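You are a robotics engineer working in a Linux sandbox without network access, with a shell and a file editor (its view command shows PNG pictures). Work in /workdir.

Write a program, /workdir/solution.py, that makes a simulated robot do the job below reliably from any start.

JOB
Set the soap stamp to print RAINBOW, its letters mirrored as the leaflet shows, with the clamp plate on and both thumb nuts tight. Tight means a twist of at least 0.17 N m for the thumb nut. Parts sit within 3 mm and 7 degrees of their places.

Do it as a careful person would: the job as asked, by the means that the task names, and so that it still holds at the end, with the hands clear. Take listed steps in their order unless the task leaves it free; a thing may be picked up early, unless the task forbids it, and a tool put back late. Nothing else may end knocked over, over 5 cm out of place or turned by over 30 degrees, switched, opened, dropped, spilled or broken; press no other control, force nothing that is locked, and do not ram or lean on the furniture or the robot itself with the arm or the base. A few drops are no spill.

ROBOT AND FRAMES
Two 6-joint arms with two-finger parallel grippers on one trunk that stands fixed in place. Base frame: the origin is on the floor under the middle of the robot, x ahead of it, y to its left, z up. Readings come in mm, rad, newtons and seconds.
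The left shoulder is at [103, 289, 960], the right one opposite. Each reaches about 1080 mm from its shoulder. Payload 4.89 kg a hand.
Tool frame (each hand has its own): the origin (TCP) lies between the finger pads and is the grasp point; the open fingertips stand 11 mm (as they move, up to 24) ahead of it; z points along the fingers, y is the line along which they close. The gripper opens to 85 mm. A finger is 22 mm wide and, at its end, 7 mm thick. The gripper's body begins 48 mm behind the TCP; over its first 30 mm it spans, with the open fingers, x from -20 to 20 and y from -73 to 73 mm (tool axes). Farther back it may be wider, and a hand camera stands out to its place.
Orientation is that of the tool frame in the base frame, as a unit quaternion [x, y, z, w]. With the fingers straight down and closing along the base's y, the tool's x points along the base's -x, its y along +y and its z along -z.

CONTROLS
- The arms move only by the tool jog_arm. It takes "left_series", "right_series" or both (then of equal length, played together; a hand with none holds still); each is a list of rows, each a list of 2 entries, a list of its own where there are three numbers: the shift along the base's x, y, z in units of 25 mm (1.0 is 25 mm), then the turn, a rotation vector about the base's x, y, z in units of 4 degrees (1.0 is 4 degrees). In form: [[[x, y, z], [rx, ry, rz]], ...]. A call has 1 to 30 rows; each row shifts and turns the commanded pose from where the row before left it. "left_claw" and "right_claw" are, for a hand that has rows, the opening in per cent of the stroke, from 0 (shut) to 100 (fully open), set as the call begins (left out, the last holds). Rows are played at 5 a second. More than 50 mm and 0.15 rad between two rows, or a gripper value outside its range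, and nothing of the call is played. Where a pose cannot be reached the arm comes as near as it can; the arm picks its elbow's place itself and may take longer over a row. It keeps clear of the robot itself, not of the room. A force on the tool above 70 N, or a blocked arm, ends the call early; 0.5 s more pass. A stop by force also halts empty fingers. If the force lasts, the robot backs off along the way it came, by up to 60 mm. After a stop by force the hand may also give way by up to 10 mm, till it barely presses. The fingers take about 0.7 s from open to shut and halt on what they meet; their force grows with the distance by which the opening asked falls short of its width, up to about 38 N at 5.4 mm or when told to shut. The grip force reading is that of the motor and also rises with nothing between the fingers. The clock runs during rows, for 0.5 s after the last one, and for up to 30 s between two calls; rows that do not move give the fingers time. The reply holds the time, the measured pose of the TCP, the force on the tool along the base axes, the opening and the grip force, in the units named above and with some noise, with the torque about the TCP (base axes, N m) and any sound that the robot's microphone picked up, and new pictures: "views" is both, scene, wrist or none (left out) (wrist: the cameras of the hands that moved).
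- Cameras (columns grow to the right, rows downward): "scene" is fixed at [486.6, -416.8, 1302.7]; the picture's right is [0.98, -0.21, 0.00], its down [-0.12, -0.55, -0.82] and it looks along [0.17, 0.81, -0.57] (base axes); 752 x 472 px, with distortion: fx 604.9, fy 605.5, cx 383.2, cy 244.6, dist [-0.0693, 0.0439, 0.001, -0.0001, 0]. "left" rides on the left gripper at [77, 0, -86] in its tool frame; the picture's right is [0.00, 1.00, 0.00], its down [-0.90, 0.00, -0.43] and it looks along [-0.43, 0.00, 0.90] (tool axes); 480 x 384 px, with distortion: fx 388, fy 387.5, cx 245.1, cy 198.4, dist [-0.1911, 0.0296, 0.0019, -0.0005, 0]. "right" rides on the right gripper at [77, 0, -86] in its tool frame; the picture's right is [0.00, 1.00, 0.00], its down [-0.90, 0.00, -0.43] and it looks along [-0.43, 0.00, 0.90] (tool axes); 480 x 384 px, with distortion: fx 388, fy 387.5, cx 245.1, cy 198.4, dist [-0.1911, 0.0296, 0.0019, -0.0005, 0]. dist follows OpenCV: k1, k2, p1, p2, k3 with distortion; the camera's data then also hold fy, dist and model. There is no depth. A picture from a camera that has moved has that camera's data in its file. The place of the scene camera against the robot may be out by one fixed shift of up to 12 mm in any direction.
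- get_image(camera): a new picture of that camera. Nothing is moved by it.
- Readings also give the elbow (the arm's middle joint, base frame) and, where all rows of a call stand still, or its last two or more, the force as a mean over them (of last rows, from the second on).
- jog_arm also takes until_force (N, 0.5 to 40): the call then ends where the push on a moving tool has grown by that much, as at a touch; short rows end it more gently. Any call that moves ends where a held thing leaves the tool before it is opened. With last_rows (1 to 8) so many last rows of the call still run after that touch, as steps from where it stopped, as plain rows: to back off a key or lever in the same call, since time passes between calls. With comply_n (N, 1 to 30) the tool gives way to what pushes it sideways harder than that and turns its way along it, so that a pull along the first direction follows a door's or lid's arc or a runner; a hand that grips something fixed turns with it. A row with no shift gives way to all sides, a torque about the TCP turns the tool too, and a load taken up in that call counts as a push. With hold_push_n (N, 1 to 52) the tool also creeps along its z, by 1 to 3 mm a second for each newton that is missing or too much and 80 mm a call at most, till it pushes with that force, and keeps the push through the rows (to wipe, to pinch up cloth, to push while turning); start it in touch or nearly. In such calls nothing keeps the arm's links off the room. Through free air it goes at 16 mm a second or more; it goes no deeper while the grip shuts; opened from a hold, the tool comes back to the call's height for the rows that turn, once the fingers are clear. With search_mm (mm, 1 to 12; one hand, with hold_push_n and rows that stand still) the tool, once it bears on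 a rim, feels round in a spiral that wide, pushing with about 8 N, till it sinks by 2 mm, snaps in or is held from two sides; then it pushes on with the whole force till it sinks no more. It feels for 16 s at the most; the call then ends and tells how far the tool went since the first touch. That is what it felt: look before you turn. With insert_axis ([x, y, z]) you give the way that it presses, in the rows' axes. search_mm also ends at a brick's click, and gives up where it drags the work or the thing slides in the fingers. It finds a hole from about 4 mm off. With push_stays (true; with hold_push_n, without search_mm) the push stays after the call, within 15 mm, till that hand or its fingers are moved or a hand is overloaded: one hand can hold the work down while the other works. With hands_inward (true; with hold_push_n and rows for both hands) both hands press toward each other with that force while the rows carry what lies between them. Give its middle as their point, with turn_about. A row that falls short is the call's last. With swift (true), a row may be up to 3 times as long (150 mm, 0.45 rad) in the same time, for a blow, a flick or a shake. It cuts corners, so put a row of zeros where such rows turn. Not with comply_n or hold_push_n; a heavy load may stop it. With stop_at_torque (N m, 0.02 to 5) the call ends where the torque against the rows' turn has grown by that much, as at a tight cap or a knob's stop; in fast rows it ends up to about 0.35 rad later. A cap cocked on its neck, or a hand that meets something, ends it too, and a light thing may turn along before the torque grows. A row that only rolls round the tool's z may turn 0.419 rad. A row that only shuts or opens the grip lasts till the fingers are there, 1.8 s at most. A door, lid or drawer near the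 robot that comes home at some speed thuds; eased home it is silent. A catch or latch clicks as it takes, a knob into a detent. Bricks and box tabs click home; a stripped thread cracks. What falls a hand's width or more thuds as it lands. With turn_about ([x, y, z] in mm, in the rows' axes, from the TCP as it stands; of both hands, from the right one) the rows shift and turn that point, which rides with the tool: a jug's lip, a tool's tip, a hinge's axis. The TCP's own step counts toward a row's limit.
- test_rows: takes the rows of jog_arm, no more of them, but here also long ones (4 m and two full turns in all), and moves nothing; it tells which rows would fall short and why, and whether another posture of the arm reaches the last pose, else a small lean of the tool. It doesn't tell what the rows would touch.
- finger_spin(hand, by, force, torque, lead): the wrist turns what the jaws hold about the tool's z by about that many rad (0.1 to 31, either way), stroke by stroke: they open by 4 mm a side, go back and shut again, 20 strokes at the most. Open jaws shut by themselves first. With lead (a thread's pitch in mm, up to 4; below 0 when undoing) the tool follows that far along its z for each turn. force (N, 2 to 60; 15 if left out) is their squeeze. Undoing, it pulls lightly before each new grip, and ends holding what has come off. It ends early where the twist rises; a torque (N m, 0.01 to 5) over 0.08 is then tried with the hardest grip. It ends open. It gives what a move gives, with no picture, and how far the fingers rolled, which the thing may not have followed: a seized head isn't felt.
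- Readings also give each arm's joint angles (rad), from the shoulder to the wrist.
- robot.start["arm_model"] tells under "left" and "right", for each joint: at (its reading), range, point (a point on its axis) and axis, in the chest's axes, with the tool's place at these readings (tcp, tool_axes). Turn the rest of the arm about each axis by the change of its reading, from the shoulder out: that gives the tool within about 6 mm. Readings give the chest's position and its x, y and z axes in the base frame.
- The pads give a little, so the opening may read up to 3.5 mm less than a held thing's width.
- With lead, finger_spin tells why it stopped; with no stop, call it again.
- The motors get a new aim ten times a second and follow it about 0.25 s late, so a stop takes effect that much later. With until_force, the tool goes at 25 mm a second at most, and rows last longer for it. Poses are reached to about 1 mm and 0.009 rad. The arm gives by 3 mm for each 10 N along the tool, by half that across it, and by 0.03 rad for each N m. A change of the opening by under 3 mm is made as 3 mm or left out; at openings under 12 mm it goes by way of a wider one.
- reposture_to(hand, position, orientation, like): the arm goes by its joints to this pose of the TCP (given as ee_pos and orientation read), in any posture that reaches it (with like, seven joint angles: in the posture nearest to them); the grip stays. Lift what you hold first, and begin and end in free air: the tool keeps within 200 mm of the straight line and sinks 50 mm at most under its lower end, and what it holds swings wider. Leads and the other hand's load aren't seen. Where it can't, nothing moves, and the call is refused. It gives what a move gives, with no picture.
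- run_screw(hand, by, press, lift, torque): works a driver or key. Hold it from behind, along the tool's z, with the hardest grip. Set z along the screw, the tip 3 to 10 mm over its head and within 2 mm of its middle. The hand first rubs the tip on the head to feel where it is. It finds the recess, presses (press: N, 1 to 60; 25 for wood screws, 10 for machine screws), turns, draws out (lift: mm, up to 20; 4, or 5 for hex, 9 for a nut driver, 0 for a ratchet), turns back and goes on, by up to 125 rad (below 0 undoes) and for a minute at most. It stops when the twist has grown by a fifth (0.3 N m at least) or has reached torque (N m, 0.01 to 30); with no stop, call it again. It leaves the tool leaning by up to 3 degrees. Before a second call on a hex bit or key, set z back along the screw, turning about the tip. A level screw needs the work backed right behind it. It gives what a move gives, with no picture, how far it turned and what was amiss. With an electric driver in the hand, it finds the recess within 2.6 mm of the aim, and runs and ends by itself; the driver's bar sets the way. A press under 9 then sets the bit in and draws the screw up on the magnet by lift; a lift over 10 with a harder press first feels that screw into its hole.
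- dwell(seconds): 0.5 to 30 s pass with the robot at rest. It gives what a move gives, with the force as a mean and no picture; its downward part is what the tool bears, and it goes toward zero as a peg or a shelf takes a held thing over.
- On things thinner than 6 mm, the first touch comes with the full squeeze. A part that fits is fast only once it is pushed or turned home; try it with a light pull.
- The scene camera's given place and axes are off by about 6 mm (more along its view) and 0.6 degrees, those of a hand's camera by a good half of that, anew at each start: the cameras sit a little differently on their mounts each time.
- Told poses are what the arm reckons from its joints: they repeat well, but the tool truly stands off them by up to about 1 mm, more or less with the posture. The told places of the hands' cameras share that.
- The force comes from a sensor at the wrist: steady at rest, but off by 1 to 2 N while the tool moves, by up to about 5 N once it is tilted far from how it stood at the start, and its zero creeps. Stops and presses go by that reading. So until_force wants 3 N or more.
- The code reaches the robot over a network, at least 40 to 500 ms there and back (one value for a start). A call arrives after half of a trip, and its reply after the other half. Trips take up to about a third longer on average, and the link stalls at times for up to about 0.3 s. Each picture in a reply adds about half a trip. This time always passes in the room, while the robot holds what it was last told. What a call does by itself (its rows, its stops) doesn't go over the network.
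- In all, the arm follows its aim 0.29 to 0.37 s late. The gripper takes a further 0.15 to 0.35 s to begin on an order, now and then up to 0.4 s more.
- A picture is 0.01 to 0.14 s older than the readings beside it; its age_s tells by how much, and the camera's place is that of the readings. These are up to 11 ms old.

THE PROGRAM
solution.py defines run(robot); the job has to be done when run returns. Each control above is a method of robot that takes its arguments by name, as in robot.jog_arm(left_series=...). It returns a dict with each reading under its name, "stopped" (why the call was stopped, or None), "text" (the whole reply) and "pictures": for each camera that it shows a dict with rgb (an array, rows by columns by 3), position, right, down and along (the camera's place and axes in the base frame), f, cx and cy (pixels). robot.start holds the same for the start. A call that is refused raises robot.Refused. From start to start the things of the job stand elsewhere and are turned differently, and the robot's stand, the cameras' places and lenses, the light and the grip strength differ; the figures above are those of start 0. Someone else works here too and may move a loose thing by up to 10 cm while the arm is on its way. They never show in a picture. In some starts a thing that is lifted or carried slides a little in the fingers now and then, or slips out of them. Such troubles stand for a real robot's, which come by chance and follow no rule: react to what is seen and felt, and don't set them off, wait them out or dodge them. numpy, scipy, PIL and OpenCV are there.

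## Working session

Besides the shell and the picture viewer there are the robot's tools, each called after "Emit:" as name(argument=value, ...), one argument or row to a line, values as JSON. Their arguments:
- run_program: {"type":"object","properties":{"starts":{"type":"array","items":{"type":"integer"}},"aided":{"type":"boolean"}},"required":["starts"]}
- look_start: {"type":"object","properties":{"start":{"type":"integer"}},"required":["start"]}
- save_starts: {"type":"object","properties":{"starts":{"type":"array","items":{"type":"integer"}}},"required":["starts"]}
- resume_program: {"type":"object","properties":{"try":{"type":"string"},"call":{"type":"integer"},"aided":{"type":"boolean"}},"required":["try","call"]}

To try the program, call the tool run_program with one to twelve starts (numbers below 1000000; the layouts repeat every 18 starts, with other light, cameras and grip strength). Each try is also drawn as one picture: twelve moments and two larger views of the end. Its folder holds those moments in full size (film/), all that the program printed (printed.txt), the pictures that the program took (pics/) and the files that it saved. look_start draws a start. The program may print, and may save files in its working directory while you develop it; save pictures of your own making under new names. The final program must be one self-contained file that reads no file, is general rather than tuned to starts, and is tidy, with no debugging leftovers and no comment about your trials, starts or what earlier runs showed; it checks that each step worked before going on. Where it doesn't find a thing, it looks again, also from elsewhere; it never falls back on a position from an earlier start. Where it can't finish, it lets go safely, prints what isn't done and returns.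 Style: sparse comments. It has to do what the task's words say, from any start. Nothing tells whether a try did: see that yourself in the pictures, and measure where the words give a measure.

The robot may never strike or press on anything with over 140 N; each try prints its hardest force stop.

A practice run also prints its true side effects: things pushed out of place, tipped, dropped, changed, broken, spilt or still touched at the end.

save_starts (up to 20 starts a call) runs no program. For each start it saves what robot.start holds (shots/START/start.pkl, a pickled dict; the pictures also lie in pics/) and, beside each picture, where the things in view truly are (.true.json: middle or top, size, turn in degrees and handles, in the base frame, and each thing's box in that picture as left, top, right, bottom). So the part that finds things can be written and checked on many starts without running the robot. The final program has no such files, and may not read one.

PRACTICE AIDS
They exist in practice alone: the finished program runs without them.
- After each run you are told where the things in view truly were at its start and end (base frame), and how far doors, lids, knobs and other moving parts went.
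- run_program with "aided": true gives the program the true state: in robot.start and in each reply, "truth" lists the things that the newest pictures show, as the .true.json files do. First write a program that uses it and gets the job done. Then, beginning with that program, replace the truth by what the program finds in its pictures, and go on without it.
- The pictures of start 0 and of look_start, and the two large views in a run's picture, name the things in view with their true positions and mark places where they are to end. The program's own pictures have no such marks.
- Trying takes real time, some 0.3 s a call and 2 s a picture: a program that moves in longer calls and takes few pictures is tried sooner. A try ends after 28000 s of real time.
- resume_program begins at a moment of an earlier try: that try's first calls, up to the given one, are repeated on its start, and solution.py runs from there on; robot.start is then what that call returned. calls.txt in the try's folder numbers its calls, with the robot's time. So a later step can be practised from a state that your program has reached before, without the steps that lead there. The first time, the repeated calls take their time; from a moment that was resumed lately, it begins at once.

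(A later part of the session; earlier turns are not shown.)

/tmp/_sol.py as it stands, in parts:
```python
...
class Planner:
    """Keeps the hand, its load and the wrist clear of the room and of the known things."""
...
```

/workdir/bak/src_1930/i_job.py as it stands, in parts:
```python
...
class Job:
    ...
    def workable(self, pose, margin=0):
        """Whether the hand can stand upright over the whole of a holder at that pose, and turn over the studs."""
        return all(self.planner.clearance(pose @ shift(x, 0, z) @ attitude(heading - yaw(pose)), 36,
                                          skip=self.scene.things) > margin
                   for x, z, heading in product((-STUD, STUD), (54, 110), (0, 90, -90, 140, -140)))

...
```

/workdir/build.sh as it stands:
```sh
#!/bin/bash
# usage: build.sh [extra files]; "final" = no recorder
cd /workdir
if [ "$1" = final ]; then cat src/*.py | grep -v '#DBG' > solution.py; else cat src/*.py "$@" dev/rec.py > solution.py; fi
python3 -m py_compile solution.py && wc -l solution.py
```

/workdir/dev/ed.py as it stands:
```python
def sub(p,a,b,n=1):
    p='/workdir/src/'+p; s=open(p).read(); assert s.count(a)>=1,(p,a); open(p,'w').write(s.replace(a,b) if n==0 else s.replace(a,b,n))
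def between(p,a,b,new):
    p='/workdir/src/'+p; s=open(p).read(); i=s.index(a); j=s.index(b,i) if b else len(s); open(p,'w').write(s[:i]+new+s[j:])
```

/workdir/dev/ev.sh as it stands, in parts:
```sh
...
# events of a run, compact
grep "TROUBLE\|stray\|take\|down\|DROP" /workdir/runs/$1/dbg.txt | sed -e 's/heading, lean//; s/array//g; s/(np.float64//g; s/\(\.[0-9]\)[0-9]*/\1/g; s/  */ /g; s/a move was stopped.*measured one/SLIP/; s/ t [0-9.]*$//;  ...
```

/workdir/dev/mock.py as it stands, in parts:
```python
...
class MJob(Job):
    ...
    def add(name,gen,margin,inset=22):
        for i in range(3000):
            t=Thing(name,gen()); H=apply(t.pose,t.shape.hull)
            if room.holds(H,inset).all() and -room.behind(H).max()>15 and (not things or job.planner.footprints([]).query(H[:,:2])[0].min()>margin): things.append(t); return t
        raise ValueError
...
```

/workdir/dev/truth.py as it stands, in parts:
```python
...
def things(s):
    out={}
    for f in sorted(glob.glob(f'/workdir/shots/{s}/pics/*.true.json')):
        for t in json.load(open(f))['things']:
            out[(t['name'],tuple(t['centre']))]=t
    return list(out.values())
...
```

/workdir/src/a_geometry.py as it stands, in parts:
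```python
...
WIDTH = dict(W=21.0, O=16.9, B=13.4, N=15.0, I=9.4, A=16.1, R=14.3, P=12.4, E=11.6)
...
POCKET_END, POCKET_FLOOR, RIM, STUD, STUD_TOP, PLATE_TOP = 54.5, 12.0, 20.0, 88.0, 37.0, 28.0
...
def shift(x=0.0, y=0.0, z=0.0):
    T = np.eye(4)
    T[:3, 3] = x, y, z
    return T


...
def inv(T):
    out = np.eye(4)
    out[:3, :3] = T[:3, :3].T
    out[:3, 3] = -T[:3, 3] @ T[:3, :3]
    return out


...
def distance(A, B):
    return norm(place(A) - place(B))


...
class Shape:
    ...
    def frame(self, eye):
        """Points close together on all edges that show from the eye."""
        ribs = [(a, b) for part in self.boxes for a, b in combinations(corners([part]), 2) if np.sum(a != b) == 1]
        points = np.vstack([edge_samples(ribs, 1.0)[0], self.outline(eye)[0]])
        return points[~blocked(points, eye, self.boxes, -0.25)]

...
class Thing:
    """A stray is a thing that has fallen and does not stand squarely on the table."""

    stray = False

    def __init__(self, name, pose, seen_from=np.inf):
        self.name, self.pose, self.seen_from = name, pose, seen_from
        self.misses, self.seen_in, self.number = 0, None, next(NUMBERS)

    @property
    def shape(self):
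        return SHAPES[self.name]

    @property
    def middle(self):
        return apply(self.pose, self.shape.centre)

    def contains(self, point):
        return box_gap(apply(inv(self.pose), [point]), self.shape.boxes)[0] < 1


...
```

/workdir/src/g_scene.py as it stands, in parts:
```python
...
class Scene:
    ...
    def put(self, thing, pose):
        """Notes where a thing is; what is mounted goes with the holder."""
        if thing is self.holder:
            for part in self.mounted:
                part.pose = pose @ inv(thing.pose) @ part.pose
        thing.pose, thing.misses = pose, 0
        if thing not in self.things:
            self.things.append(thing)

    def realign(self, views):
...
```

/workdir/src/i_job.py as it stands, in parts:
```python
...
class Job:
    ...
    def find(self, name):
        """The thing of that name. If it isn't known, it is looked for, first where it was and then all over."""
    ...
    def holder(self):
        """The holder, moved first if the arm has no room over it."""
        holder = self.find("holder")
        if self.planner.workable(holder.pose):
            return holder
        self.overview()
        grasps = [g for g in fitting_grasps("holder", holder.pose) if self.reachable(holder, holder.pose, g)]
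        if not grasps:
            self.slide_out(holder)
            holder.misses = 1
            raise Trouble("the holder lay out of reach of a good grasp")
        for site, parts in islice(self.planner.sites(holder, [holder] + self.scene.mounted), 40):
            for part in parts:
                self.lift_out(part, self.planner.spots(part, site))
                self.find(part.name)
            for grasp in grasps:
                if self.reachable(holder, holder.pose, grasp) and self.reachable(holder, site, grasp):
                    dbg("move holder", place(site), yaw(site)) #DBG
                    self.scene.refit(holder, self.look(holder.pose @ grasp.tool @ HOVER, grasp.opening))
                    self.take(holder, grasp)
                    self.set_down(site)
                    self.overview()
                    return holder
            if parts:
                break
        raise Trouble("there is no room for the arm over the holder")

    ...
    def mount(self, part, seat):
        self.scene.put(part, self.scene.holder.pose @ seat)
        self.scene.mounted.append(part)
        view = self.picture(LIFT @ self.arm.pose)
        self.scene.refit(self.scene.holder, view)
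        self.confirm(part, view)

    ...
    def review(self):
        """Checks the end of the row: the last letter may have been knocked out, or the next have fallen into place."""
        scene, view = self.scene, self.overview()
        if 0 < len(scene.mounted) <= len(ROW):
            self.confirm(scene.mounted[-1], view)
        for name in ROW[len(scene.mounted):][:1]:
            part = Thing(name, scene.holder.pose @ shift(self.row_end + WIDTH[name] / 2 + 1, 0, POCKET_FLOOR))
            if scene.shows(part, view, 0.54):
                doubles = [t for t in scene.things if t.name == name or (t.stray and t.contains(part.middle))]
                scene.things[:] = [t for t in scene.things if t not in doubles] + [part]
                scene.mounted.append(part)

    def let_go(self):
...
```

```bash
cd /workdir && python3 - <<'EOF'
import sys; sys.path.insert(0,'dev')
from ed import *
sub('g_scene.py','''                part.pose = pose @ inv(thing.pose) @ part.pose
        thing.pose, thing.misses = pose, 0
        if thing not in self.things:
            self.things.append(thing)
''','''                part.pose = pose @ part.seat
        thing.pose, thing.misses = pose, 0
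        if thing not in self.things:
            self.things.append(thing)

    def mount(self, part, seat):
        part.seat = seat
        self.mounted.append(part)
        self.put(part, self.holder.pose @ seat)
''')
sub('i_job.py','''        self.scene.put(part, self.scene.holder.pose @ seat)
        self.scene.mounted.append(part)
''','''        self.scene.mount(part, seat)
''')
sub('i_job.py','''            part = Thing(name, scene.holder.pose @ shift(self.row_end + WIDTH[name] / 2 + 1, 0, POCKET_FLOOR))
''','''            seat = shift(self.row_end + WIDTH[name] / 2 + 1, 0, POCKET_FLOOR)
            part = Thing(name, scene.holder.pose @ seat)
''')
sub('i_job.py','''                scene.things[:] = [t for t in scene.things if t not in doubles] + [part]
                scene.mounted.append(part)
''','''                scene.things[:] = [t for t in scene.things if t not in doubles]
                scene.mount(part, seat)
''')
sub('i_job.py','if self.planner.workable(holder.pose):','if self.planner.workable(holder.pose, -2 if self.scene.mounted else 0):')
sub('a_geometry.py','''    """A stray is a thing that has fallen and does not stand squarely on the table."""

    stray = False
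''','''    """A stray has fallen and does not stand squarely on the table. A mounted part has a seat in the holder's frame."""

    stray, seat = False, None
''')
EOF
awk 'length>120 && !/#DBG/ {print FILENAME": "FNR": "length}' src/*.py
cat > dev/force2.py <<'EOF'


# dev only: forces a move of the holder with letters in it
_set_next = Job.set_next
_DONE = set()
_workable = Planner.workable
def _forced(self):
    n = len(self.scene.mounted)
    if n in (4, 8) and n not in _DONE:
        _DONE.add(n)
        H = self.find("holder").pose
        Planner.workable = lambda s, pose, margin=0: distance(pose, H) > 30 + 4 * margin and _workable(s, pose, margin)
        try: self.holder()
        finally: Planner.workable = _workable
    return _set_next(self)
Job.set_next = _forced
EOF
./build.sh dev/force2.py; cd dev && timeout 500 python3 mock.py 300 "range(0,24)" | cut -c1-150
```

```text
2095 solution.py
0 ok ((683), (647), 'H', (119, 445, -80), 'P', (248, 467, -85)) takes 13 [] moved 0 1 s []
1 ok ((533), (647), 'H', (136, 456, -125), 'P', (269, 427, -88)) takes 14 [] moved 0 2 s []
2 ok ((683), (597), 'H', (122, 427, -85), 'P', (270, 340, -69)) takes 14 [] moved 0 3 s []
3 ok ((633), (547), 'H', (141, 386, -92), 'P', (240, 413, -78)) takes 13 [] moved 0 1 s []
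4 FAIL 0 one step kept going wrong ((633), (697), 'H', (287, 124, -23), 'P', (215, 455, -90)) takes 1 ['slide'] moved 20 1 s ['the holder lay out of r
5 ok ((633), (697), 'H', (129, 382, -93), 'P', (300, 242, -91)) takes 12 [] moved 0 1 s []
6 ok ((533), (647), 'H', (133, 459, -87), 'P', (252, 429, -80)) takes 12 [] moved 0 1 s []
7 ok ((683), (647), 'H', (180, 194, -130), 'P', (224, 426, -74)) takes 15 [] moved 16 4 s []
8 ok ((633), (597), 'H', (150, 449, -93), 'P', (170, 231, -161)) takes 14 [] moved 0 2 s []
9 ok ((533), (697), 'H', (149, 437, -80), 'P', (259, 428, -79)) takes 13 [] moved 0 2 s []
10 ok ((633), (697), 'H', (196, 204, -129), 'P', (219, 446, -98)) takes 12 [] moved 7 2 s []
11 ok ((433), (547), 'H', (119, 390, -80), 'P', (229, 229, -88)) takes 13 [] moved 0 2 s []
12 ok ((583), (597), 'H', (125, 407, -96), 'P', (252, 409, -73)) takes 13 [] moved 0 1 s []
13 ok ((683), (697), 'H', (267, 203, -167), 'P', (226, 405, -72)) takes 14 [] moved 78 3 s []
14 ok ((433), (697), 'H', (152, 431, -89), 'P', (274, 417, -96)) takes 13 [] moved 0 1 s []
15 ok ((683), (647), 'H', (120, 425, -98), 'P', (255, 430, -87)) takes 16 [] moved 0 2 s []
16 ok ((583), (647), 'H', (287, 130, -55), 'P', (232, 456, -101)) takes 11 [] moved 41 2 s []
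17 ok ((633), (697), 'H', (133, 396, -93), 'P', (195, 181, -67)) takes 13 [] moved 0 2 s []
18 ok ((683), (597), 'H', (121, 458, -88), 'P', (250, 452, -87)) takes 16 [] moved 0 2 s []
19 ok ((583), (597), 'H', (292, 312, -58), 'P', (214, 427, -79)) takes 13 [] moved 0 2 s []
20 ok ((683), (597), 'H', (139, 412, -100), 'P', (255, 361, -96)) takes 15 [] moved 0 3 s []
21 ok ((483), (697), 'H', (122, 430, -78), 'P', (236, 409, -71)) takes 12 [] moved 0 1 s []
22 ok ((633), (597), 'H', (183, 208, -141), 'P', (250, 441, -70)) takes 15 [] moved 3 3 s []
23 ok ((433), (647), 'H', (123, 432, -82), 'P', (239, 323, -27)) takes 12 [] moved 0 1 s []
```

Emit:
run_program(
  starts=[23,24],
)

```text
start 23: the program ran to its end; ended at 918 s after 265 calls; force stops 0; side effects: none; picture: runs/031_start23/film.png
truly, at the start (base frame, mm): stamp holder middle [776.0, 241.0, 758.0], turned -82.0 degrees; w letter block middle [690.0, 378.0, 758.0], turned 92.0 degrees; o letter block middle [689.0, 109.0, 758.0], turned 13.0 degrees; b letter block middle [863.0, 401.0, 758.0], turned 78.0 degrees; n letter block middle [852.0, 324.0, 758.0], turned -83.0 degrees; i letter block middle [771.0, 408.0, 758.0], turned 43.0 degrees; a letter block middle [905.0, 357.0, 758.0], turned 139.0 degrees; r letter block middle [678.0, 68.0, 758.0], turned 94.0 degrees; clamp plate middle [866.0, 194.0, 758.0], turned -95.0 degrees; thumb nut middle [842.0, 537.0, 747.0], turned 157.0 degrees; thumb nut middle [778.0, 474.0, 747.0], turned 25.0 degrees; p letter block middle [693.0, 446.0, 758.0], turned -87.0 degrees; e letter block middle [686.0, 258.0, 758.0], turned -88.0 degrees; lid middle [917.0, -50.0, 845.0], turned -20.0 degrees; purple dye bottle middle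 [917.0, -50.0, 805.0], turned -20.0 degrees
truly, at the end (base frame, mm): stamp holder middle [783.0, 358.0, 758.0], turned -127.0 degrees; w letter block middle [809.0, 394.0, 770.0], turned -126.0 degrees; o letter block middle [798.0, 378.0, 770.0], turned 54.0 degrees; b letter block middle [788.0, 366.0, 770.0], turned -126.0 degrees; n letter block middle [780.0, 355.0, 770.0], turned 54.0 degrees; i letter block middle [773.0, 344.0, 770.0], turned -126.0 degrees; a letter block middle [765.0, 334.0, 770.0], turned -126.0 degrees; r letter block middle [756.0, 322.0, 770.0], turned -126.0 degrees; clamp plate middle [783.0, 358.0, 764.0], turned -126.0 degrees; thumb nut middle [731.0, 288.0, 775.0], turned 34.0 degrees; thumb nut middle [836.0, 429.0, 775.0], turned -129.0 degrees; p letter block middle [693.0, 446.0, 758.0], turned -87.0 degrees; e letter block middle [686.0, 258.0, 758.0], turned -88.0 degrees; plate rest middle [866.0, 194.0, 747.0], turned -95.0 degrees; leaflet middle [1093.0, 354.0, 873.0], turned -95.0 degrees; lid middle [968.0, -12.0, 845.0], turned -40.0 degrees
the holder did not come to rest on the table; trying again
the holder did not come to rest on the table; trying again
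the stamp is set to RAINBOW

start 24: the program ran to its end; ended at 826 s after 217 calls; force stops 0; side effects: none; picture: runs/031_start24/film.png
truly, at the start (base frame, mm): stamp holder middle [619.0, 230.0, 758.0], turned -87.0 degrees; w letter block middle [734.0, 323.0, 758.0], turned 160.0 degrees; o letter block middle [539.0, 178.0, 758.0], turned -115.0 degrees; b letter block middle [545.0, 332.0, 758.0], turned -157.0 degrees; n letter block middle [633.0, 586.0, 758.0], turned 25.0 degrees; i letter block middle [525.0, 220.0, 758.0], turned 148.0 degrees; a letter block middle [733.0, 382.0, 758.0], turned 5.0 degrees; r letter block middle [806.0, 196.0, 758.0], turned 121.0 degrees; clamp plate middle [712.0, 158.0, 758.0], turned -101.0 degrees; thumb nut middle [561.0, 515.0, 747.0], turned 165.0 degrees; thumb nut middle [639.0, 484.0, 747.0], turned -40.0 degrees; lid middle [767.0, -50.0, 845.0], turned -20.0 degrees; p letter block middle [543.0, 446.0, 758.0], turned -87.0 degrees; lid middle [818.0, -12.0, 845.0], turned -40.0 degrees; purple dye bottle middle [767.0, -50.0, 805.0], turned -20.0 degrees; lid middle [854.0, -38.0, 845.0], turned -10.0 degrees
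truly, at the end (base frame, mm): stamp holder middle [623.0, 228.0, 758.0], turned -87.0 degrees; w letter block middle [621.0, 272.0, 770.0], turned -87.0 degrees; o letter block middle [621.0, 253.0, 770.0], turned 93.0 degrees; b letter block middle [622.0, 237.0, 770.0], turned -87.0 degrees; n letter block middle [623.0, 223.0, 770.0], turned -87.0 degrees; i letter block middle [624.0, 211.0, 770.0], turned 93.0 degrees; a letter block middle [625.0, 198.0, 770.0], turned -87.0 degrees; r letter block middle [626.0, 181.0, 770.0], turned -87.0 degrees; clamp plate middle [623.0, 227.0, 764.0], turned -87.0 degrees; thumb nut middle [618.0, 316.0, 775.0], turned 125.0 degrees; thumb nut middle [628.0, 140.0, 775.0], turned -70.0 degrees; e letter block middle [536.0, 258.0, 758.0], turned -88.0 degrees; plate rest middle [712.0, 158.0, 747.0], turned -101.0 degrees; p letter block middle [543.0, 446.0, 758.0], turned -87.0 degrees; lid middle [818.0, -12.0, 845.0], turned -40.0 degrees; lid middle [767.0, -50.0, 845.0], turned -20.0 degrees
the stamp is set to RAINBOW
```

```bash
cd /workdir; for s in 23 24; do echo == $s; grep -A7 "move holder" runs/031_start$s/dbg.txt | sed -e 's/array//g; s/  */ /g' | cut -c1-130 | head -40; done; grep -A14 "TROUBLE" runs/031_start23/dbg.txt | sed -e 's/array//g; s/  */ /g' | cut -c1-130 | head -40
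```

```text
== 23
[96] move holder [753. 198. 740.24] -82.23
[97] refit holder 0.7 290 0.0 [ 0.04 -0.15] -0.04
[97] take holder [775.85 241.01 750.24] -82 0 heading, lean ((-82.27124583031332), ([-0., 0.])) 48 60 t 211.3
[100] first [ 0.09 0. -0. ] (0.4584862140938882, 183)
[102] grip holder 0.61 186 0.0 [-0.07 0. 1.59] -0.24
[105] grip holder 0.46 163 0.0 [ 0.08 -0.01 2.72] 0.16
[105] down True [ 0.1 0.68 -2.63] 0 ((-82.22993587088496), ([0.21, 0.03]))
[108] refit holder 0.77 310 0.0 [-0.16 -0.05] -0.04
--
[176] move holder [753. 248. 740.19] -81.52
[177] refit holder 0.72 164 0.0 [-0.27 -0.08] -0.22
[177] take holder [753.47 198.83 750.19] -82 0 heading, lean ((-81.7419959191851), ([0., 0.])) 48 60 t 392.7
[180] first [ 0. 0. -0.] (0.2652586248406498, 100)
[182] grip holder 0.51 198 0.0 [-0.07 -0.02 8.27] -0.43
[185] grip holder 0.83 76 0.0 [-0.14 -0.01 6.05] -0.81
[185] down False [ 0.33 0.32 -4.96] 0 ((-81.51886417978147), ([0.33, 0.05]))
[185] TROUBLE the holder did not come to rest on the table [753.2 248.9 764.5] 48.0
--
[197] move holder [913. 398. 740.19] -81.59
[198] refit holder 0.8 164 0.0 [-0.41 0.32] -0.42
[198] take holder [914.35 407.83 750.19] -82 0 heading, lean ((-82.00584594560708), ([ 0., -0.])) 48 60 t 452.8
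[201] first [-0. 0. -0.] (0.44395421040044564, 98)
[203] grip holder 0.41 197 0.0 [-0.1 -0.05 8.24] -0.37
[206] grip holder 0.72 62 0.0 [0.06 0. 1.2 ] 0.34
[206] down False [0.16 0.73 0.5 ] 0 ((-81.58536075622582), ([0.45, 0.07]))
[206] TROUBLE the holder did not come to rest on the table [913.3 398.1 765.5] 48.0
== 24
[82] move holder [623. 278. 740.22] -87.19
[83] refit holder 0.67 284 0.0 [-0.44 0.04] 0.02
[83] take holder [619.32 229.97 750.22] -87 0 heading, lean ((-87.16991395482749), ([-0., 0.])) 48 60 t 208.7
[86] first [0.29 0. 0. ] (0.557249116022239, 173)
[88] grip holder 0.54 176 0.0 [-0.02 0. 0.61] 0.36
[91] grip holder 0.61 159 0.0 [-0.09 -0. 1.28] -0.23
[91] down True [ 0.41 0.01 -1.28] 0 ((-87.18712449661382), ([-0.04, -0. ]))
[94] refit holder 0.78 310 0.0 [-0.15 0.07] -0.08
--
[167] move holder [623. 228. 740.31] -87.11
[168] refit holder 0.62 158 0.0 [-1.23 0.05] 0.03
[168] take holder [623.43 278.26 750.31] -87 0 heading, lean ((-87.08391233998789), ([0., 0.])) 48 60 t 403.3
[171] first [-0. -0. 0.] (0.572595678101567, 91)
[173] grip holder 0.48 175 0.0 [0.02 0. 0.4 ] 0.09
[176] grip holder 0.93 49 0.0 [-0.05 0. 5.6 ] -0.29
[176] down True [-0.15 0.23 -5.71] 0 ((-87.11117630177617), ([-0.01, -0. ]))
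[179] refit holder 0.64 192 0.0 [-0.08 -0.18] -0.09
[185] TROUBLE the holder did not come to rest on the table [753.2 248.9 764.5] 48.0
[185] CHECKPOINT 8 t 409.8
[188] grip holder 0.42 189 0.0 [-0.17 0.01 4.18] -0.76
[191] grip holder 0.46 183 0.0 [0.13 0. 0.47] 0.74
[191] down True [ 0.56 -0.29 -0.48] 0 ((-81.48702028374544), ([0.65, 0.1 ]))
[196] recognise 1.46 [914.28 407.58 740.19] -82.01
[197] refit holder 0.88 192 0.0 [ 0.08 -0. ] 0.11
[197] move holder [913. 398. 740.19] -81.59
[198] refit holder 0.8 164 0.0 [-0.41 0.32] -0.42
[198] take holder [914.35 407.83 750.19] -82 0 heading, lean ((-82.00584594560708), ([ 0., -0.])) 48 60 t 452.8
[201] first [-0. 0. -0.] (0.44395421040044564, 98)
[203] grip holder 0.41 197 0.0 [-0.1 -0.05 8.24] -0.37
[206] grip holder 0.72 62 0.0 [0.06 0. 1.2 ] 0.34
[206] down False [0.16 0.73 0.5 ] 0 ((-81.58536075622582), ([0.45, 0.07]))
[206] TROUBLE the holder did not come to rest on the table [913.3 398.1 765.5] 48.0
[206] CHECKPOINT 8 t 470.6
[209] grip holder 0.46 183 0.0 [-0.1 0. -0.06] -0.6
[212] grip holder 0.51 183 0.0 [-0.09 0. 0.38] -0.52
[212] down True [ 0.62 -0.34 -0.17] 0 ((-126.48866968576168), ([ 0.55, -0.41]))
[217] recognise 1.4 [783.61 357.8 740.19] -126.59
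[218] take nut [777.53 473.79 749.19] 0 0 heading, lean ((120.00000002078524), ([0., 0.])) 25 37 t 503.8
[221] first [-0.16 0. 0. ] (0.5518535320388231, 69)
[223] grip nut 0.57 69 0.0 [0.01 0. 0. ] 0.02
[223] refit holder 0.62 69 0.0 [0.83 0.05] 0.45
[225] grip nut 0.58 69 0.0 [0.02 0. 0.15] 0.05
[225] refit holder 0.63 58 0.0 [-0.71 0.04] 0.03
[227] sink (0, 0) [-0.33 0.11 5.94] True [-0.09 -0.22 0.04] [-0.05 1.08 0.8 ]
[233] spin None 18.15
[234] spin None 33.86
```

```bash
cd /workdir && ./build.sh final && cp -r src bak/src_2135 && cp solution.py bak/final_032.py && grep -n "dbg\|DBG\|open(\|pickle\|truth\|TODO" solution.py; awk 'length>120 {print FNR": "length}' solution.py; python3 - <<'EOF'
import ast,collections,re
s=open('/workdir/solution.py').read(); t=ast.parse(s)
words=collections.Counter(re.findall(r'[A-Za-z_]\w*',s))
for n in ast.walk(t):
    names=[]
    if isinstance(n,(ast.FunctionDef,ast.ClassDef)): names=[n.name]
    elif isinstance(n,(ast.Import,ast.ImportFrom)): names=[a.asname or a.name for a in n.names]
    elif isinstance(n,ast.Name) and isinstance(n.ctx,ast.Store): names=[n.id]
    for x in names:
        if words[x]<2 and not x.startswith('__'): print('unused',x)
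EOF
head -30 solution.py; grep -n "^ *#" solution.py
```

```text
2000 solution.py
unused run
"""Sets the soap stamp to RAINBOW. The left arm does the work and finds all parts with its hand camera.

Lengths are in mm, angles in degrees; poses are 4 x 4 matrices in the base frame.
"""
from contextlib import suppress
from copy import copy
from functools import lru_cache
from itertools import combinations, count, islice, product, takewhile
from time import process_time

import cv2
import numpy as np
from scipy.optimize import least_squares
from scipy.spatial import cKDTree
from scipy.spatial.transform import Rotation

ROW, SPARES = "WOBNIAR", ("P", "E")
SAME_BOTH_WAYS = ("O", "N", "I", "holder", "plate")
WIDTH = dict(W=21.0, O=16.9, B=13.4, N=15.0, I=9.4, A=16.1, R=14.3, P=12.4, E=11.6)
TABLE_HEIGHT = 740.0
POCKET_END, POCKET_FLOOR, RIM, STUD, STUD_TOP, PLATE_TOP = 54.5, 12.0, 20.0, 88.0, 37.0, 28.0
REST_HEIGHT, NUT_START = 14.0, 33.6
THREAD_TURN = 30.0  # rad that a nut takes at least from the stud's tip down to the plate
UP = np.array([0.0, 0.0, 1.0])
NUMBERS = count()


class Trouble(Exception):
    """A step did not work and may be tried again."""

36:# Poses
96:# Shapes
242:# Pictures
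315:# The room
377:# Fitting a shape's edges to pictures
491:# Finding things
497:# The middle lines of the strokes of each mirrored letter, seen from above.
679:# Finding a thing that has fallen and may lie any way up
807:# The arm
982:# Planning
1118:# What is known about the things
1264:        # A nut on a stud shares many of its edges with the stamp.
1356:# Grasps
1404:        # The fingers keep off the side that faces the letters set before.
1408:    # The holder is too heavy to be lifted far from its middle.
1444:    # A flat thing that is turned over has to be let go a little above the table.
1474:# The job
1494:    # Moving and looking
1566:    # Taking and setting down
1749:    # The holder
1777:    # The steps
1880:        # The last twist asked for is smaller, for fingers that slip before they reach the first.
```

Emit:
run_program(
  starts=[135,136,137,138,139,140,141,142,143,144],
)

```text
start 135: the program ran to its end; ended at 763 s after 229 calls; force stops 0; side effects: none; picture: runs/032_start135/film.png
truly, at the start (base frame, mm): stamp holder middle [825.0, 125.0, 758.0], turned -90.0 degrees; w letter block middle [711.0, 448.0, 758.0], turned 20.0 degrees; o letter block middle [881.0, 240.0, 758.0], turned -9.0 degrees; b letter block middle [736.0, 27.0, 758.0], turned 86.0 degrees; n letter block middle [842.0, 322.0, 758.0], turned 166.0 degrees; i letter block middle [723.0, 120.0, 758.0], turned -107.0 degrees; a letter block middle [694.0, 357.0, 758.0], turned 93.0 degrees; r letter block middle [739.0, 72.0, 758.0], turned 74.0 degrees; clamp plate middle [945.0, 93.0, 758.0], turned -88.0 degrees; thumb nut middle [897.0, 389.0, 747.0], turned -175.0 degrees; thumb nut middle [931.0, 230.0, 747.0], turned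 -106.0 degrees; p letter block middle [743.0, 346.0, 758.0], turned -87.0 degrees; e letter block middle [736.0, 158.0, 758.0], turned -88.0 degrees
truly, at the end (base frame, mm): stamp holder middle [825.0, 126.0, 758.0], turned -90.0 degrees; w letter block middle [825.0, 169.0, 770.0], turned -90.0 degrees; o letter block middle [825.0, 150.0, 770.0], turned 90.0 degrees; b letter block middle [825.0, 135.0, 770.0], turned -90.0 degrees; n letter block middle [825.0, 120.0, 770.0], turned 90.0 degrees; i letter block middle [824.0, 108.0, 770.0], turned -90.0 degrees; a letter block middle [824.0, 95.0, 770.0], turned -90.0 degrees; r letter block middle [824.0, 80.0, 770.0], turned -90.0 degrees; clamp plate middle [825.0, 125.0, 764.0], turned -90.0 degrees; thumb nut middle [825.0, 214.0, 775.0], turned 40.0 degrees; thumb nut middle [825.0, 38.0, 775.0], turned -163.0 degrees; e letter block middle [736.0, 158.0, 758.0], turned -88.0 degrees; plate rest middle [945.0, 93.0, 747.0], turned -88.0 degrees; lid middle [1018.0, -112.0, 845.0], turned -40.0 degrees; lid middle [967.0, -150.0, 845.0], turned -20.0 degrees; red dye bottle middle [1018.0, -112.0, 805.0], turned -40.0 degrees
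the stamp is set to RAINBOW

start 136: the program ran to its end; ended at 815 s after 230 calls; force stops 0; side effects: none; picture: runs/032_start136/film.png
truly, at the start (base frame, mm): stamp holder middle [724.0, 168.0, 758.0], turned -89.0 degrees; w letter block middle [618.0, 309.0, 758.0], turned -116.0 degrees; o letter block middle [624.0, 71.0, 758.0], turned -102.0 degrees; b letter block middle [711.0, 342.0, 758.0], turned -149.0 degrees; n letter block middle [754.0, 542.0, 758.0], turned 6.0 degrees; i letter block middle [628.0, 111.0, 758.0], turned -165.0 degrees; a letter block middle [651.0, 450.0, 758.0], turned -81.0 degrees; r letter block middle [633.0, 152.0, 758.0], turned 180.0 degrees; clamp plate middle [806.0, 155.0, 758.0], turned -88.0 degrees; thumb nut middle [747.0, 389.0, 747.0], turned 104.0 degrees; thumb nut middle [696.0, 26.0, 747.0], turned -111.0 degrees; p letter block middle [643.0, 396.0, 758.0], turned -87.0 degrees; e letter block middle [636.0, 208.0, 758.0], turned -88.0 degrees; lid middle [867.0, -100.0, 845.0], turned -20.0 degrees; purple dye bottle middle [867.0, -100.0, 805.0], turned -20.0 degrees; lid middle [918.0, -62.0, 845.0], turned -40.0 degrees
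truly, at the end (base frame, mm): stamp holder middle [724.0, 169.0, 758.0], turned -90.0 degrees; w letter block middle [723.0, 213.0, 770.0], turned -89.0 degrees; o letter block middle [723.0, 194.0, 770.0], turned 91.0 degrees; b letter block middle [724.0, 178.0, 770.0], turned -89.0 degrees; n letter block middle [724.0, 164.0, 770.0], turned 91.0 degrees; i letter block middle [725.0, 151.0, 770.0], turned -89.0 degrees; a letter block middle [725.0, 138.0, 770.0], turned -89.0 degrees; r letter block middle [725.0, 122.0, 770.0], turned -89.0 degrees; clamp plate middle [724.0, 169.0, 764.0], turned -89.0 degrees; thumb nut middle [723.0, 257.0, 775.0], turned 172.0 degrees; thumb nut middle [725.0, 81.0, 775.0], turned -51.0 degrees; e letter block middle [636.0, 208.0, 758.0], turned -88.0 degrees; plate rest middle [806.0, 156.0, 747.0], turned -88.0 degrees; lid middle [918.0, -62.0, 845.0], turned -40.0 degrees; lid middle [867.0, -100.0, 845.0], turned -20.0 degrees; red dye bottle middle [918.0, -62.0, 805.0], turned -40.0 degrees
the stamp is set to RAINBOW

start 137: the program ran to its end; ended at 846 s after 214 calls; force stops 0; side effects: none; picture: runs/032_start137/film.png
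truly, at the start (base frame, mm): stamp holder middle [703.0, 391.0, 758.0], turned 116.0 degrees; w letter block middle [535.0, 409.0, 758.0], turned 93.0 degrees; o letter block middle [611.0, 156.0, 758.0], turned -86.0 degrees; b letter block middle [783.0, 183.0, 758.0], turned -176.0 degrees; n letter block middle [535.0, 254.0, 758.0], turned -114.0 degrees; i letter block middle [597.0, 349.0, 758.0], turned -84.0 degrees; a letter block middle [622.0, 69.0, 758.0], turned 10.0 degrees; r letter block middle [640.0, -17.0, 758.0], turned 179.0 degrees; clamp plate middle [720.0, 126.0, 758.0], turned -82.0 degrees; thumb nut middle [556.0, 40.0, 747.0], turned -4.0 degrees; thumb nut middle [575.0, 205.0, 747.0], turned 90.0 degrees; p letter block middle [543.0, 346.0, 758.0], turned -87.0 degrees; lid middle [767.0, -150.0, 845.0], turned -20.0 degrees; e letter block middle [536.0, 158.0, 758.0], turned -88.0 degrees; lid middle [818.0, -112.0, 845.0], turned -40.0 degrees; purple dye bottle middle [767.0, -150.0, 805.0], turned -20.0 degrees
truly, at the end (base frame, mm): stamp holder middle [733.0, 366.0, 758.0], turned 180.0 degrees; w letter block middle [689.0, 365.0, 770.0], turned 0.0 degrees; o letter block middle [708.0, 366.0, 770.0], turned 180.0 degrees; b letter block middle [723.0, 366.0, 770.0], turned 0.0 degrees; n letter block middle [737.0, 366.0, 770.0], turned 0.0 degrees; i letter block middle [750.0, 365.0, 770.0], turned 180.0 degrees; a letter block middle [763.0, 365.0, 770.0], turned 0.0 degrees; r letter block middle [779.0, 365.0, 770.0], turned 0.0 degrees; clamp plate middle [732.0, 366.0, 764.0], turned 0.0 degrees; thumb nut middle [821.0, 365.0, 775.0], turned -40.0 degrees; thumb nut middle [645.0, 366.0, 775.0], turned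 -23.0 degrees; p letter block middle [543.0, 346.0, 758.0], turned -87.0 degrees; leaflet middle [957.0, 256.0, 873.0], turned -102.0 degrees; plate rest middle [720.0, 126.0, 747.0], turned -82.0 degrees; e letter block middle [536.0, 158.0, 758.0], turned -88.0 degrees
a part slipped out of the fingers; trying again
the stamp is set to RAINBOW

start 138: the program ran to its end; ended at 855 s after 251 calls; force stops 0; side effects: none; picture: runs/032_start138/film.png
truly, at the start (base frame, mm): stamp holder middle [732.0, 123.0, 758.0], turned -90.0 degrees; w letter block middle [882.0, 12.0, 758.0], turned -128.0 degrees; o letter block middle [728.0, 372.0, 758.0], turned -162.0 degrees; b letter block middle [664.0, 5.0, 758.0], turned -46.0 degrees; n letter block middle [685.0, 354.0, 758.0], turned -65.0 degrees; i letter block middle [639.0, 381.0, 758.0], turned 169.0 degrees; a letter block middle [717.0, 273.0, 758.0], turned 44.0 degrees; r letter block middle [636.0, 217.0, 758.0], turned 174.0 degrees; clamp plate middle [812.0, 112.0, 758.0], turned -87.0 degrees; thumb nut middle [838.0, 273.0, 747.0], turned 122.0 degrees; thumb nut middle [781.0, 447.0, 747.0], turned 112.0 degrees; e letter block middle [636.0, 158.0, 758.0], turned -88.0 degrees; lid middle [867.0, -150.0, 845.0], turned -20.0 degrees; plate rest middle [812.0, 112.0, 747.0], turned -87.0 degrees; purple dye bottle middle [867.0, -150.0, 805.0], turned -20.0 degrees; lid middle [918.0, -112.0, 845.0], turned -40.0 degrees
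truly, at the end (base frame, mm): stamp holder middle [731.0, 124.0, 758.0], turned -90.0 degrees; w letter block middle [731.0, 168.0, 770.0], turned -90.0 degrees; o letter block middle [732.0, 148.0, 770.0], turned 90.0 degrees; b letter block middle [732.0, 133.0, 770.0], turned -90.0 degrees; n letter block middle [731.0, 119.0, 770.0], turned -90.0 degrees; i letter block middle [732.0, 106.0, 770.0], turned -90.0 degrees; a letter block middle [731.0, 93.0, 770.0], turned -90.0 degrees; r letter block middle [732.0, 77.0, 770.0], turned -90.0 degrees; clamp plate middle [731.0, 124.0, 764.0], turned -90.0 degrees; thumb nut middle [731.0, 36.0, 775.0], turned 109.0 degrees; thumb nut middle [731.0, 212.0, 775.0], turned -42.0 degrees; plate rest middle [812.0, 112.0, 747.0], turned -87.0 degrees; e letter block middle [636.0, 158.0, 758.0], turned -88.0 degrees; p letter block middle [643.0, 346.0, 758.0], turned -87.0 degrees; lid middle [918.0, -112.0, 845.0], turned -40.0 degrees; lid middle [867.0, -150.0, 845.0], turned -20.0 degrees
a part slipped out of the fingers; trying again
the stamp is set to RAINBOW

start 139: the program ran to its end; ended at 692 s after 215 calls; force stops 0; side effects: none; picture: runs/032_start139/film.png
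truly, at the start (base frame, mm): stamp holder middle [768.0, 206.0, 758.0], turned -80.0 degrees; w letter block middle [944.0, 268.0, 758.0], turned 127.0 degrees; o letter block middle [936.0, 122.0, 758.0], turned -111.0 degrees; b letter block middle [667.0, 47.0, 758.0], turned -124.0 degrees; n letter block middle [663.0, 310.0, 758.0], turned -63.0 degrees; i letter block middle [699.0, 89.0, 758.0], turned -162.0 degrees; a letter block middle [670.0, 503.0, 758.0], turned -106.0 degrees; r letter block middle [792.0, 51.0, 758.0], turned -87.0 degrees; clamp plate middle [866.0, 148.0, 758.0], turned -93.0 degrees; thumb nut middle [882.0, 337.0, 747.0], turned 24.0 degrees; thumb nut middle [779.0, 351.0, 747.0], turned -160.0 degrees; p letter block middle [693.0, 396.0, 758.0], turned -87.0 degrees; e letter block middle [686.0, 208.0, 758.0], turned -88.0 degrees; lid middle [917.0, -100.0, 845.0], turned -20.0 degrees
truly, at the end (base frame, mm): stamp holder middle [767.0, 206.0, 758.0], turned -80.0 degrees; w letter block middle [760.0, 250.0, 770.0], turned -80.0 degrees; o letter block middle [763.0, 231.0, 770.0], turned 100.0 degrees; b letter block middle [766.0, 216.0, 770.0], turned -80.0 degrees; n letter block middle [769.0, 202.0, 770.0], turned -80.0 degrees; i letter block middle [770.0, 189.0, 770.0], turned 100.0 degrees; a letter block middle [773.0, 177.0, 770.0], turned -80.0 degrees; r letter block middle [776.0, 162.0, 770.0], turned -80.0 degrees; clamp plate middle [768.0, 206.0, 764.0], turned -79.0 degrees; thumb nut middle [752.0, 293.0, 775.0], turned 83.0 degrees; thumb nut middle [783.0, 120.0, 775.0], turned 170.0 degrees; e letter block middle [686.0, 208.0, 758.0], turned -88.0 degrees; plate rest middle [866.0,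 148.0, 747.0], turned -93.0 degrees; lid middle [968.0, -62.0, 845.0], turned -40.0 degrees; leaflet middle [1093.0, 322.0, 873.0], turned -95.0 degrees; lid middle [917.0, -100.0, 845.0], turned -20.0 degrees
the stamp is set to RAINBOW

start 140: the program ran to its end; ended at 939 s after 299 calls; force stops 0; side effects: none; picture: runs/032_start140/film.png
truly, at the start (base frame, mm): stamp holder middle [636.0, 159.0, 758.0], turned -91.0 degrees; w letter block middle [712.0, 355.0, 758.0], turned 176.0 degrees; o letter block middle [574.0, 9.0, 758.0], turned 48.0 degrees; b letter block middle [822.0, 124.0, 758.0], turned 122.0 degrees; n letter block middle [531.0, 233.0, 758.0], turned 156.0 degrees; i letter block middle [591.0, 386.0, 758.0], turned -97.0 degrees; a letter block middle [598.0, 307.0, 758.0], turned -1.0 degrees; r letter block middle [793.0, 254.0, 758.0], turned 99.0 degrees; clamp plate middle [720.0, 90.0, 758.0], turned -100.0 degrees; thumb nut middle [616.0, 506.0, 747.0], turned 148.0 degrees; thumb nut middle [758.0, 320.0, 747.0], turned -107.0 degrees; p letter block middle [543.0, 346.0, 758.0], turned -87.0 degrees; lid middle [767.0, -150.0, 845.0], turned -20.0 degrees; lid middle [818.0, -112.0, 845.0], turned -40.0 degrees; purple dye bottle middle [767.0, -150.0, 805.0], turned -20.0 degrees; e letter block middle [536.0, 158.0, 758.0], turned -88.0 degrees
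truly, at the end (base frame, mm): stamp holder middle [635.0, 160.0, 758.0], turned -91.0 degrees; w letter block middle [636.0, 204.0, 770.0], turned -91.0 degrees; o letter block middle [636.0, 185.0, 770.0], turned -91.0 degrees; b letter block middle [636.0, 169.0, 770.0], turned -91.0 degrees; n letter block middle [635.0, 155.0, 770.0], turned 89.0 degrees; i letter block middle [635.0, 143.0, 770.0], turned -91.0 degrees; a letter block middle [635.0, 130.0, 770.0], turned -91.0 degrees; r letter block middle [635.0, 114.0, 770.0], turned -91.0 degrees; clamp plate middle [636.0, 160.0, 764.0], turned -91.0 degrees; thumb nut middle [637.0, 248.0, 775.0], turned -9.0 degrees; thumb nut middle [634.0, 72.0, 775.0], turned -145.0 degrees; e letter block middle [536.0, 158.0, 758.0], turned -88.0 degrees; plate rest middle [720.0, 90.0, 747.0], turned -100.0 degrees; lid middle [818.0, -112.0, 845.0], turned -40.0 degrees; leaflet middle [972.0, 212.0, 873.0], turned -92.0 degrees; lid middle [767.0, -150.0, 845.0], turned -20.0 degrees
the stamp is set to RAINBOW

start 141: the program ran to its end; ended at 742 s after 190 calls; force stops 0; side effects: none; picture: runs/032_start141/film.png
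truly, at the start (base frame, mm): stamp holder middle [606.0, 126.0, 758.0], turned -87.0 degrees; w letter block middle [717.0, 306.0, 758.0], turned -81.0 degrees; o letter block middle [608.0, 366.0, 758.0], turned 118.0 degrees; b letter block middle [510.0, 19.0, 758.0], turned 102.0 degrees; n letter block middle [567.0, 300.0, 758.0], turned 148.0 degrees; i letter block middle [818.0, 127.0, 758.0], turned 70.0 degrees; a letter block middle [661.0, 395.0, 758.0], turned -68.0 degrees; r letter block middle [514.0, 105.0, 758.0], turned -107.0 degrees; clamp plate middle [695.0, 122.0, 758.0], turned -87.0 degrees; thumb nut middle [764.0, 316.0, 747.0], turned -129.0 degrees; thumb nut middle [652.0, -16.0, 747.0], turned -128.0 degrees; lid middle [767.0, -150.0, 845.0], turned -20.0 degrees; p letter block middle [543.0, 346.0, 758.0], turned -87.0 degrees; lid middle [818.0, -112.0, 845.0], turned -40.0 degrees; purple dye bottle middle [767.0, -150.0, 805.0], turned -20.0 degrees; red dye bottle middle [818.0, -112.0, 805.0], turned -40.0 degrees
truly, at the end (base frame, mm): stamp holder middle [606.0, 127.0, 758.0], turned -87.0 degrees; w letter block middle [603.0, 171.0, 770.0], turned -87.0 degrees; o letter block middle [604.0, 151.0, 770.0], turned -87.0 degrees; b letter block middle [605.0, 136.0, 770.0], turned -87.0 degrees; n letter block middle [607.0, 122.0, 770.0], turned 93.0 degrees; i letter block middle [607.0, 109.0, 770.0], turned 94.0 degrees; a letter block middle [608.0, 97.0, 770.0], turned -86.0 degrees; r letter block middle [609.0, 81.0, 770.0], turned -87.0 degrees; clamp plate middle [607.0, 126.0, 764.0], turned -86.0 degrees; thumb nut middle [601.0, 214.0, 775.0], turned -70.0 degrees; thumb nut middle [611.0, 39.0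, 775.0], turned -102.0 degrees; e letter block middle [536.0, 158.0, 758.0], turned -88.0 degrees; plate rest middle [695.0, 122.0, 747.0], turned -87.0 degrees; lid middle [818.0, -112.0, 845.0], turned -40.0 degrees; lid middle [767.0, -150.0, 845.0], turned -20.0 degrees; red dye bottle middle [818.0, -112.0, 805.0], turned -40.0 degrees
the stamp is set to RAINBOW

start 142: the program ran to its end; ended at 770 s after 232 calls; force stops 0; side effects: none; picture: runs/032_start142/film.png
truly, at the start (base frame, mm): stamp holder middle [623.0, 154.0, 758.0], turned -95.0 degrees; w letter block middle [558.0, 311.0, 758.0], turned -3.0 degrees; o letter block middle [553.0, 220.0, 758.0], turned 160.0 degrees; b letter block middle [805.0, 228.0, 758.0], turned 145.0 degrees; n letter block middle [808.0, 140.0, 758.0], turned 46.0 degrees; i letter block middle [763.0, 355.0, 758.0], turned -117.0 degrees; a letter block middle [530.0, 424.0, 758.0], turned 17.0 degrees; r letter block middle [542.0, 42.0, 758.0], turned -155.0 degrees; clamp plate middle [718.0, 119.0, 758.0], turned -86.0 degrees; thumb nut middle [688.0, 330.0, 747.0], turned 133.0 degrees; thumb nut middle [632.0, 488.0, 747.0], turned 124.0 degrees; lid middle [767.0, -150.0, 845.0], turned -20.0 degrees; p letter block middle [543.0, 346.0, 758.0], turned -87.0 degrees; lid middle [818.0, -112.0, 845.0], turned -40.0 degrees; purple dye bottle middle [767.0, -150.0, 805.0], turned -20.0 degrees; red dye bottle middle [818.0, -112.0, 805.0], turned -40.0 degrees
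truly, at the end (base frame, mm): stamp holder middle [622.0, 154.0, 758.0], turned -95.0 degrees; w letter block middle [625.0, 198.0, 770.0], turned -95.0 degrees; o letter block middle [624.0, 179.0, 770.0], turned -95.0 degrees; b letter block middle [623.0, 164.0, 770.0], turned -95.0 degrees; n letter block middle [622.0, 149.0, 770.0], turned 85.0 degrees; i letter block middle [620.0, 137.0, 770.0], turned 85.0 degrees; a letter block middle [619.0, 124.0, 770.0], turned -95.0 degrees; r letter block middle [618.0, 109.0, 770.0], turned -95.0 degrees; clamp plate middle [622.0, 155.0, 764.0], turned -94.0 degrees; thumb nut middle [629.0, 242.0, 775.0], turned -157.0 degrees; thumb nut middle [615.0, 66.0, 775.0], turned -179.0 degrees; e letter block middle [536.0, 158.0, 758.0], turned -88.0 degrees; plate rest middle [718.0, 119.0, 747.0], turned -86.0 degrees; p letter block middle [543.0, 346.0, 758.0], turned -87.0 degrees; lid middle [818.0, -112.0, 845.0], turned -40.0 degrees; lid middle [767.0, -150.0, 845.0], turned -20.0 degrees
the stamp is set to RAINBOW

start 143: the program ran to its end; ended at 746 s after 191 calls; force stops 0; side effects: none; picture: runs/032_start143/film.png
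truly, at the start (base frame, mm): stamp holder middle [575.0, 238.0, 758.0], turned -102.0 degrees; w letter block middle [628.0, 455.0, 758.0], turned -150.0 degrees; o letter block middle [488.0, 581.0, 758.0], turned 141.0 degrees; b letter block middle [493.0, 439.0, 758.0], turned -103.0 degrees; n letter block middle [630.0, 645.0, 758.0], turned 149.0 degrees; i letter block middle [753.0, 266.0, 758.0], turned -146.0 degrees; a letter block middle [649.0, 395.0, 758.0], turned -22.0 degrees; r letter block middle [562.0, 410.0, 758.0], turned -141.0 degrees; clamp plate middle [684.0, 249.0, 758.0], turned -83.0 degrees; thumb nut middle [487.0, 198.0, 747.0], turned -125.0 degrees; thumb nut middle [544.0, 564.0, 747.0], turned 116.0 degrees; lid middle [717.0, 0.0, 845.0], turned -20.0 degrees; p letter block middle [493.0, 496.0, 758.0], turned -87.0 degrees; lid middle [768.0, 38.0, 845.0], turned -40.0 degrees; purple dye bottle middle [717.0, 0.0, 805.0], turned -20.0 degrees; lid middle [804.0, 12.0, 845.0], turned -10.0 degrees
truly, at the end (base frame, mm): stamp holder middle [574.0, 238.0, 758.0], turned -101.0 degrees; w letter block middle [582.0, 282.0, 770.0], turned -101.0 degrees; o letter block middle [579.0, 263.0, 770.0], turned -101.0 degrees; b letter block middle [576.0, 248.0, 770.0], turned -101.0 degrees; n letter block middle [573.0, 234.0, 770.0], turned -101.0 degrees; i letter block middle [570.0, 222.0, 770.0], turned -101.0 degrees; a letter block middle [568.0, 209.0, 770.0], turned -101.0 degrees; r letter block middle [565.0, 193.0, 770.0], turned -101.0 degrees; clamp plate middle [574.0, 239.0, 764.0], turned -101.0 degrees; thumb nut middle [557.0, 152.0, 775.0], turned 174.0 degrees; thumb nut middle [592.0, 325.0,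 775.0], turned 175.0 degrees; e letter block middle [486.0, 308.0, 758.0], turned -88.0 degrees; plate rest middle [684.0, 249.0, 747.0], turned -83.0 degrees; lid middle [717.0, 0.0, 845.0], turned -20.0 degrees; lid middle [768.0, 38.0, 845.0], turned -40.0 degrees; purple dye bottle middle [717.0, 0.0, 805.0], turned -20.0 degrees
the stamp is set to RAINBOW

start 144: the program ran to its end; ended at 669 s after 176 calls; force stops 0; side effects: none; picture: runs/032_start144/film.png
truly, at the start (base frame, mm): stamp holder middle [619.0, 178.0, 758.0], turned -82.0 degrees; w letter block middle [531.0, 442.0, 758.0], turned 104.0 degrees; o letter block middle [729.0, 290.0, 758.0], turned -32.0 degrees; b letter block middle [719.0, 341.0, 758.0], turned -55.0 degrees; n letter block middle [798.0, 347.0, 758.0], turned 70.0 degrees; i letter block middle [591.0, 434.0, 758.0], turned -86.0 degrees; a letter block middle [660.0, 324.0, 758.0], turned 57.0 degrees; r letter block middle [536.0, 153.0, 758.0], turned 180.0 degrees; clamp plate middle [735.0, 136.0, 758.0], turned -95.0 degrees; thumb nut middle [511.0, 291.0, 747.0], turned -178.0 degrees; thumb nut middle [599.0, 498.0, 747.0], turned 111.0 degrees; lid middle [767.0, -100.0, 845.0], turned -20.0 degrees; lid middle [818.0, -62.0, 845.0], turned -40.0 degrees; purple dye bottle middle [767.0, -100.0, 805.0], turned -20.0 degrees; e letter block middle [536.0, 208.0, 758.0], turned -88.0 degrees; p letter block middle [543.0, 396.0, 758.0], turned -87.0 degrees
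truly, at the end (base frame, mm): stamp holder middle [619.0, 179.0, 758.0], turned -82.0 degrees; w letter block middle [612.0, 223.0, 770.0], turned -81.0 degrees; o letter block middle [615.0, 204.0, 770.0], turned -81.0 degrees; b letter block middle [617.0, 189.0, 770.0], turned -81.0 degrees; n letter block middle [619.0, 174.0, 770.0], turned 99.0 degrees; i letter block middle [621.0, 162.0, 770.0], turned -81.0 degrees; a letter block middle [622.0, 149.0, 770.0], turned -81.0 degrees; r letter block middle [625.0, 134.0, 770.0], turned -82.0 degrees; clamp plate middle [619.0, 178.0, 764.0], turned -82.0 degrees; thumb nut middle [631.0, 92.0, 775.0], turned 148.0 degrees; thumb nut middle [606.0, 266.0, 775.0], turned 20.0 degrees; e letter block middle [536.0, 208.0, 758.0], turned -88.0 degrees; plate rest middle [735.0, 136.0, 747.0], turned -95.0 degrees; p letter block middle [543.0, 396.0, 758.0], turned -87.0 degrees; lid middle [818.0, -62.0, 845.0], turned -40.0 degrees; lid middle [767.0, -100.0, 845.0], turned -20.0 degrees
the stamp is set to RAINBOW
```

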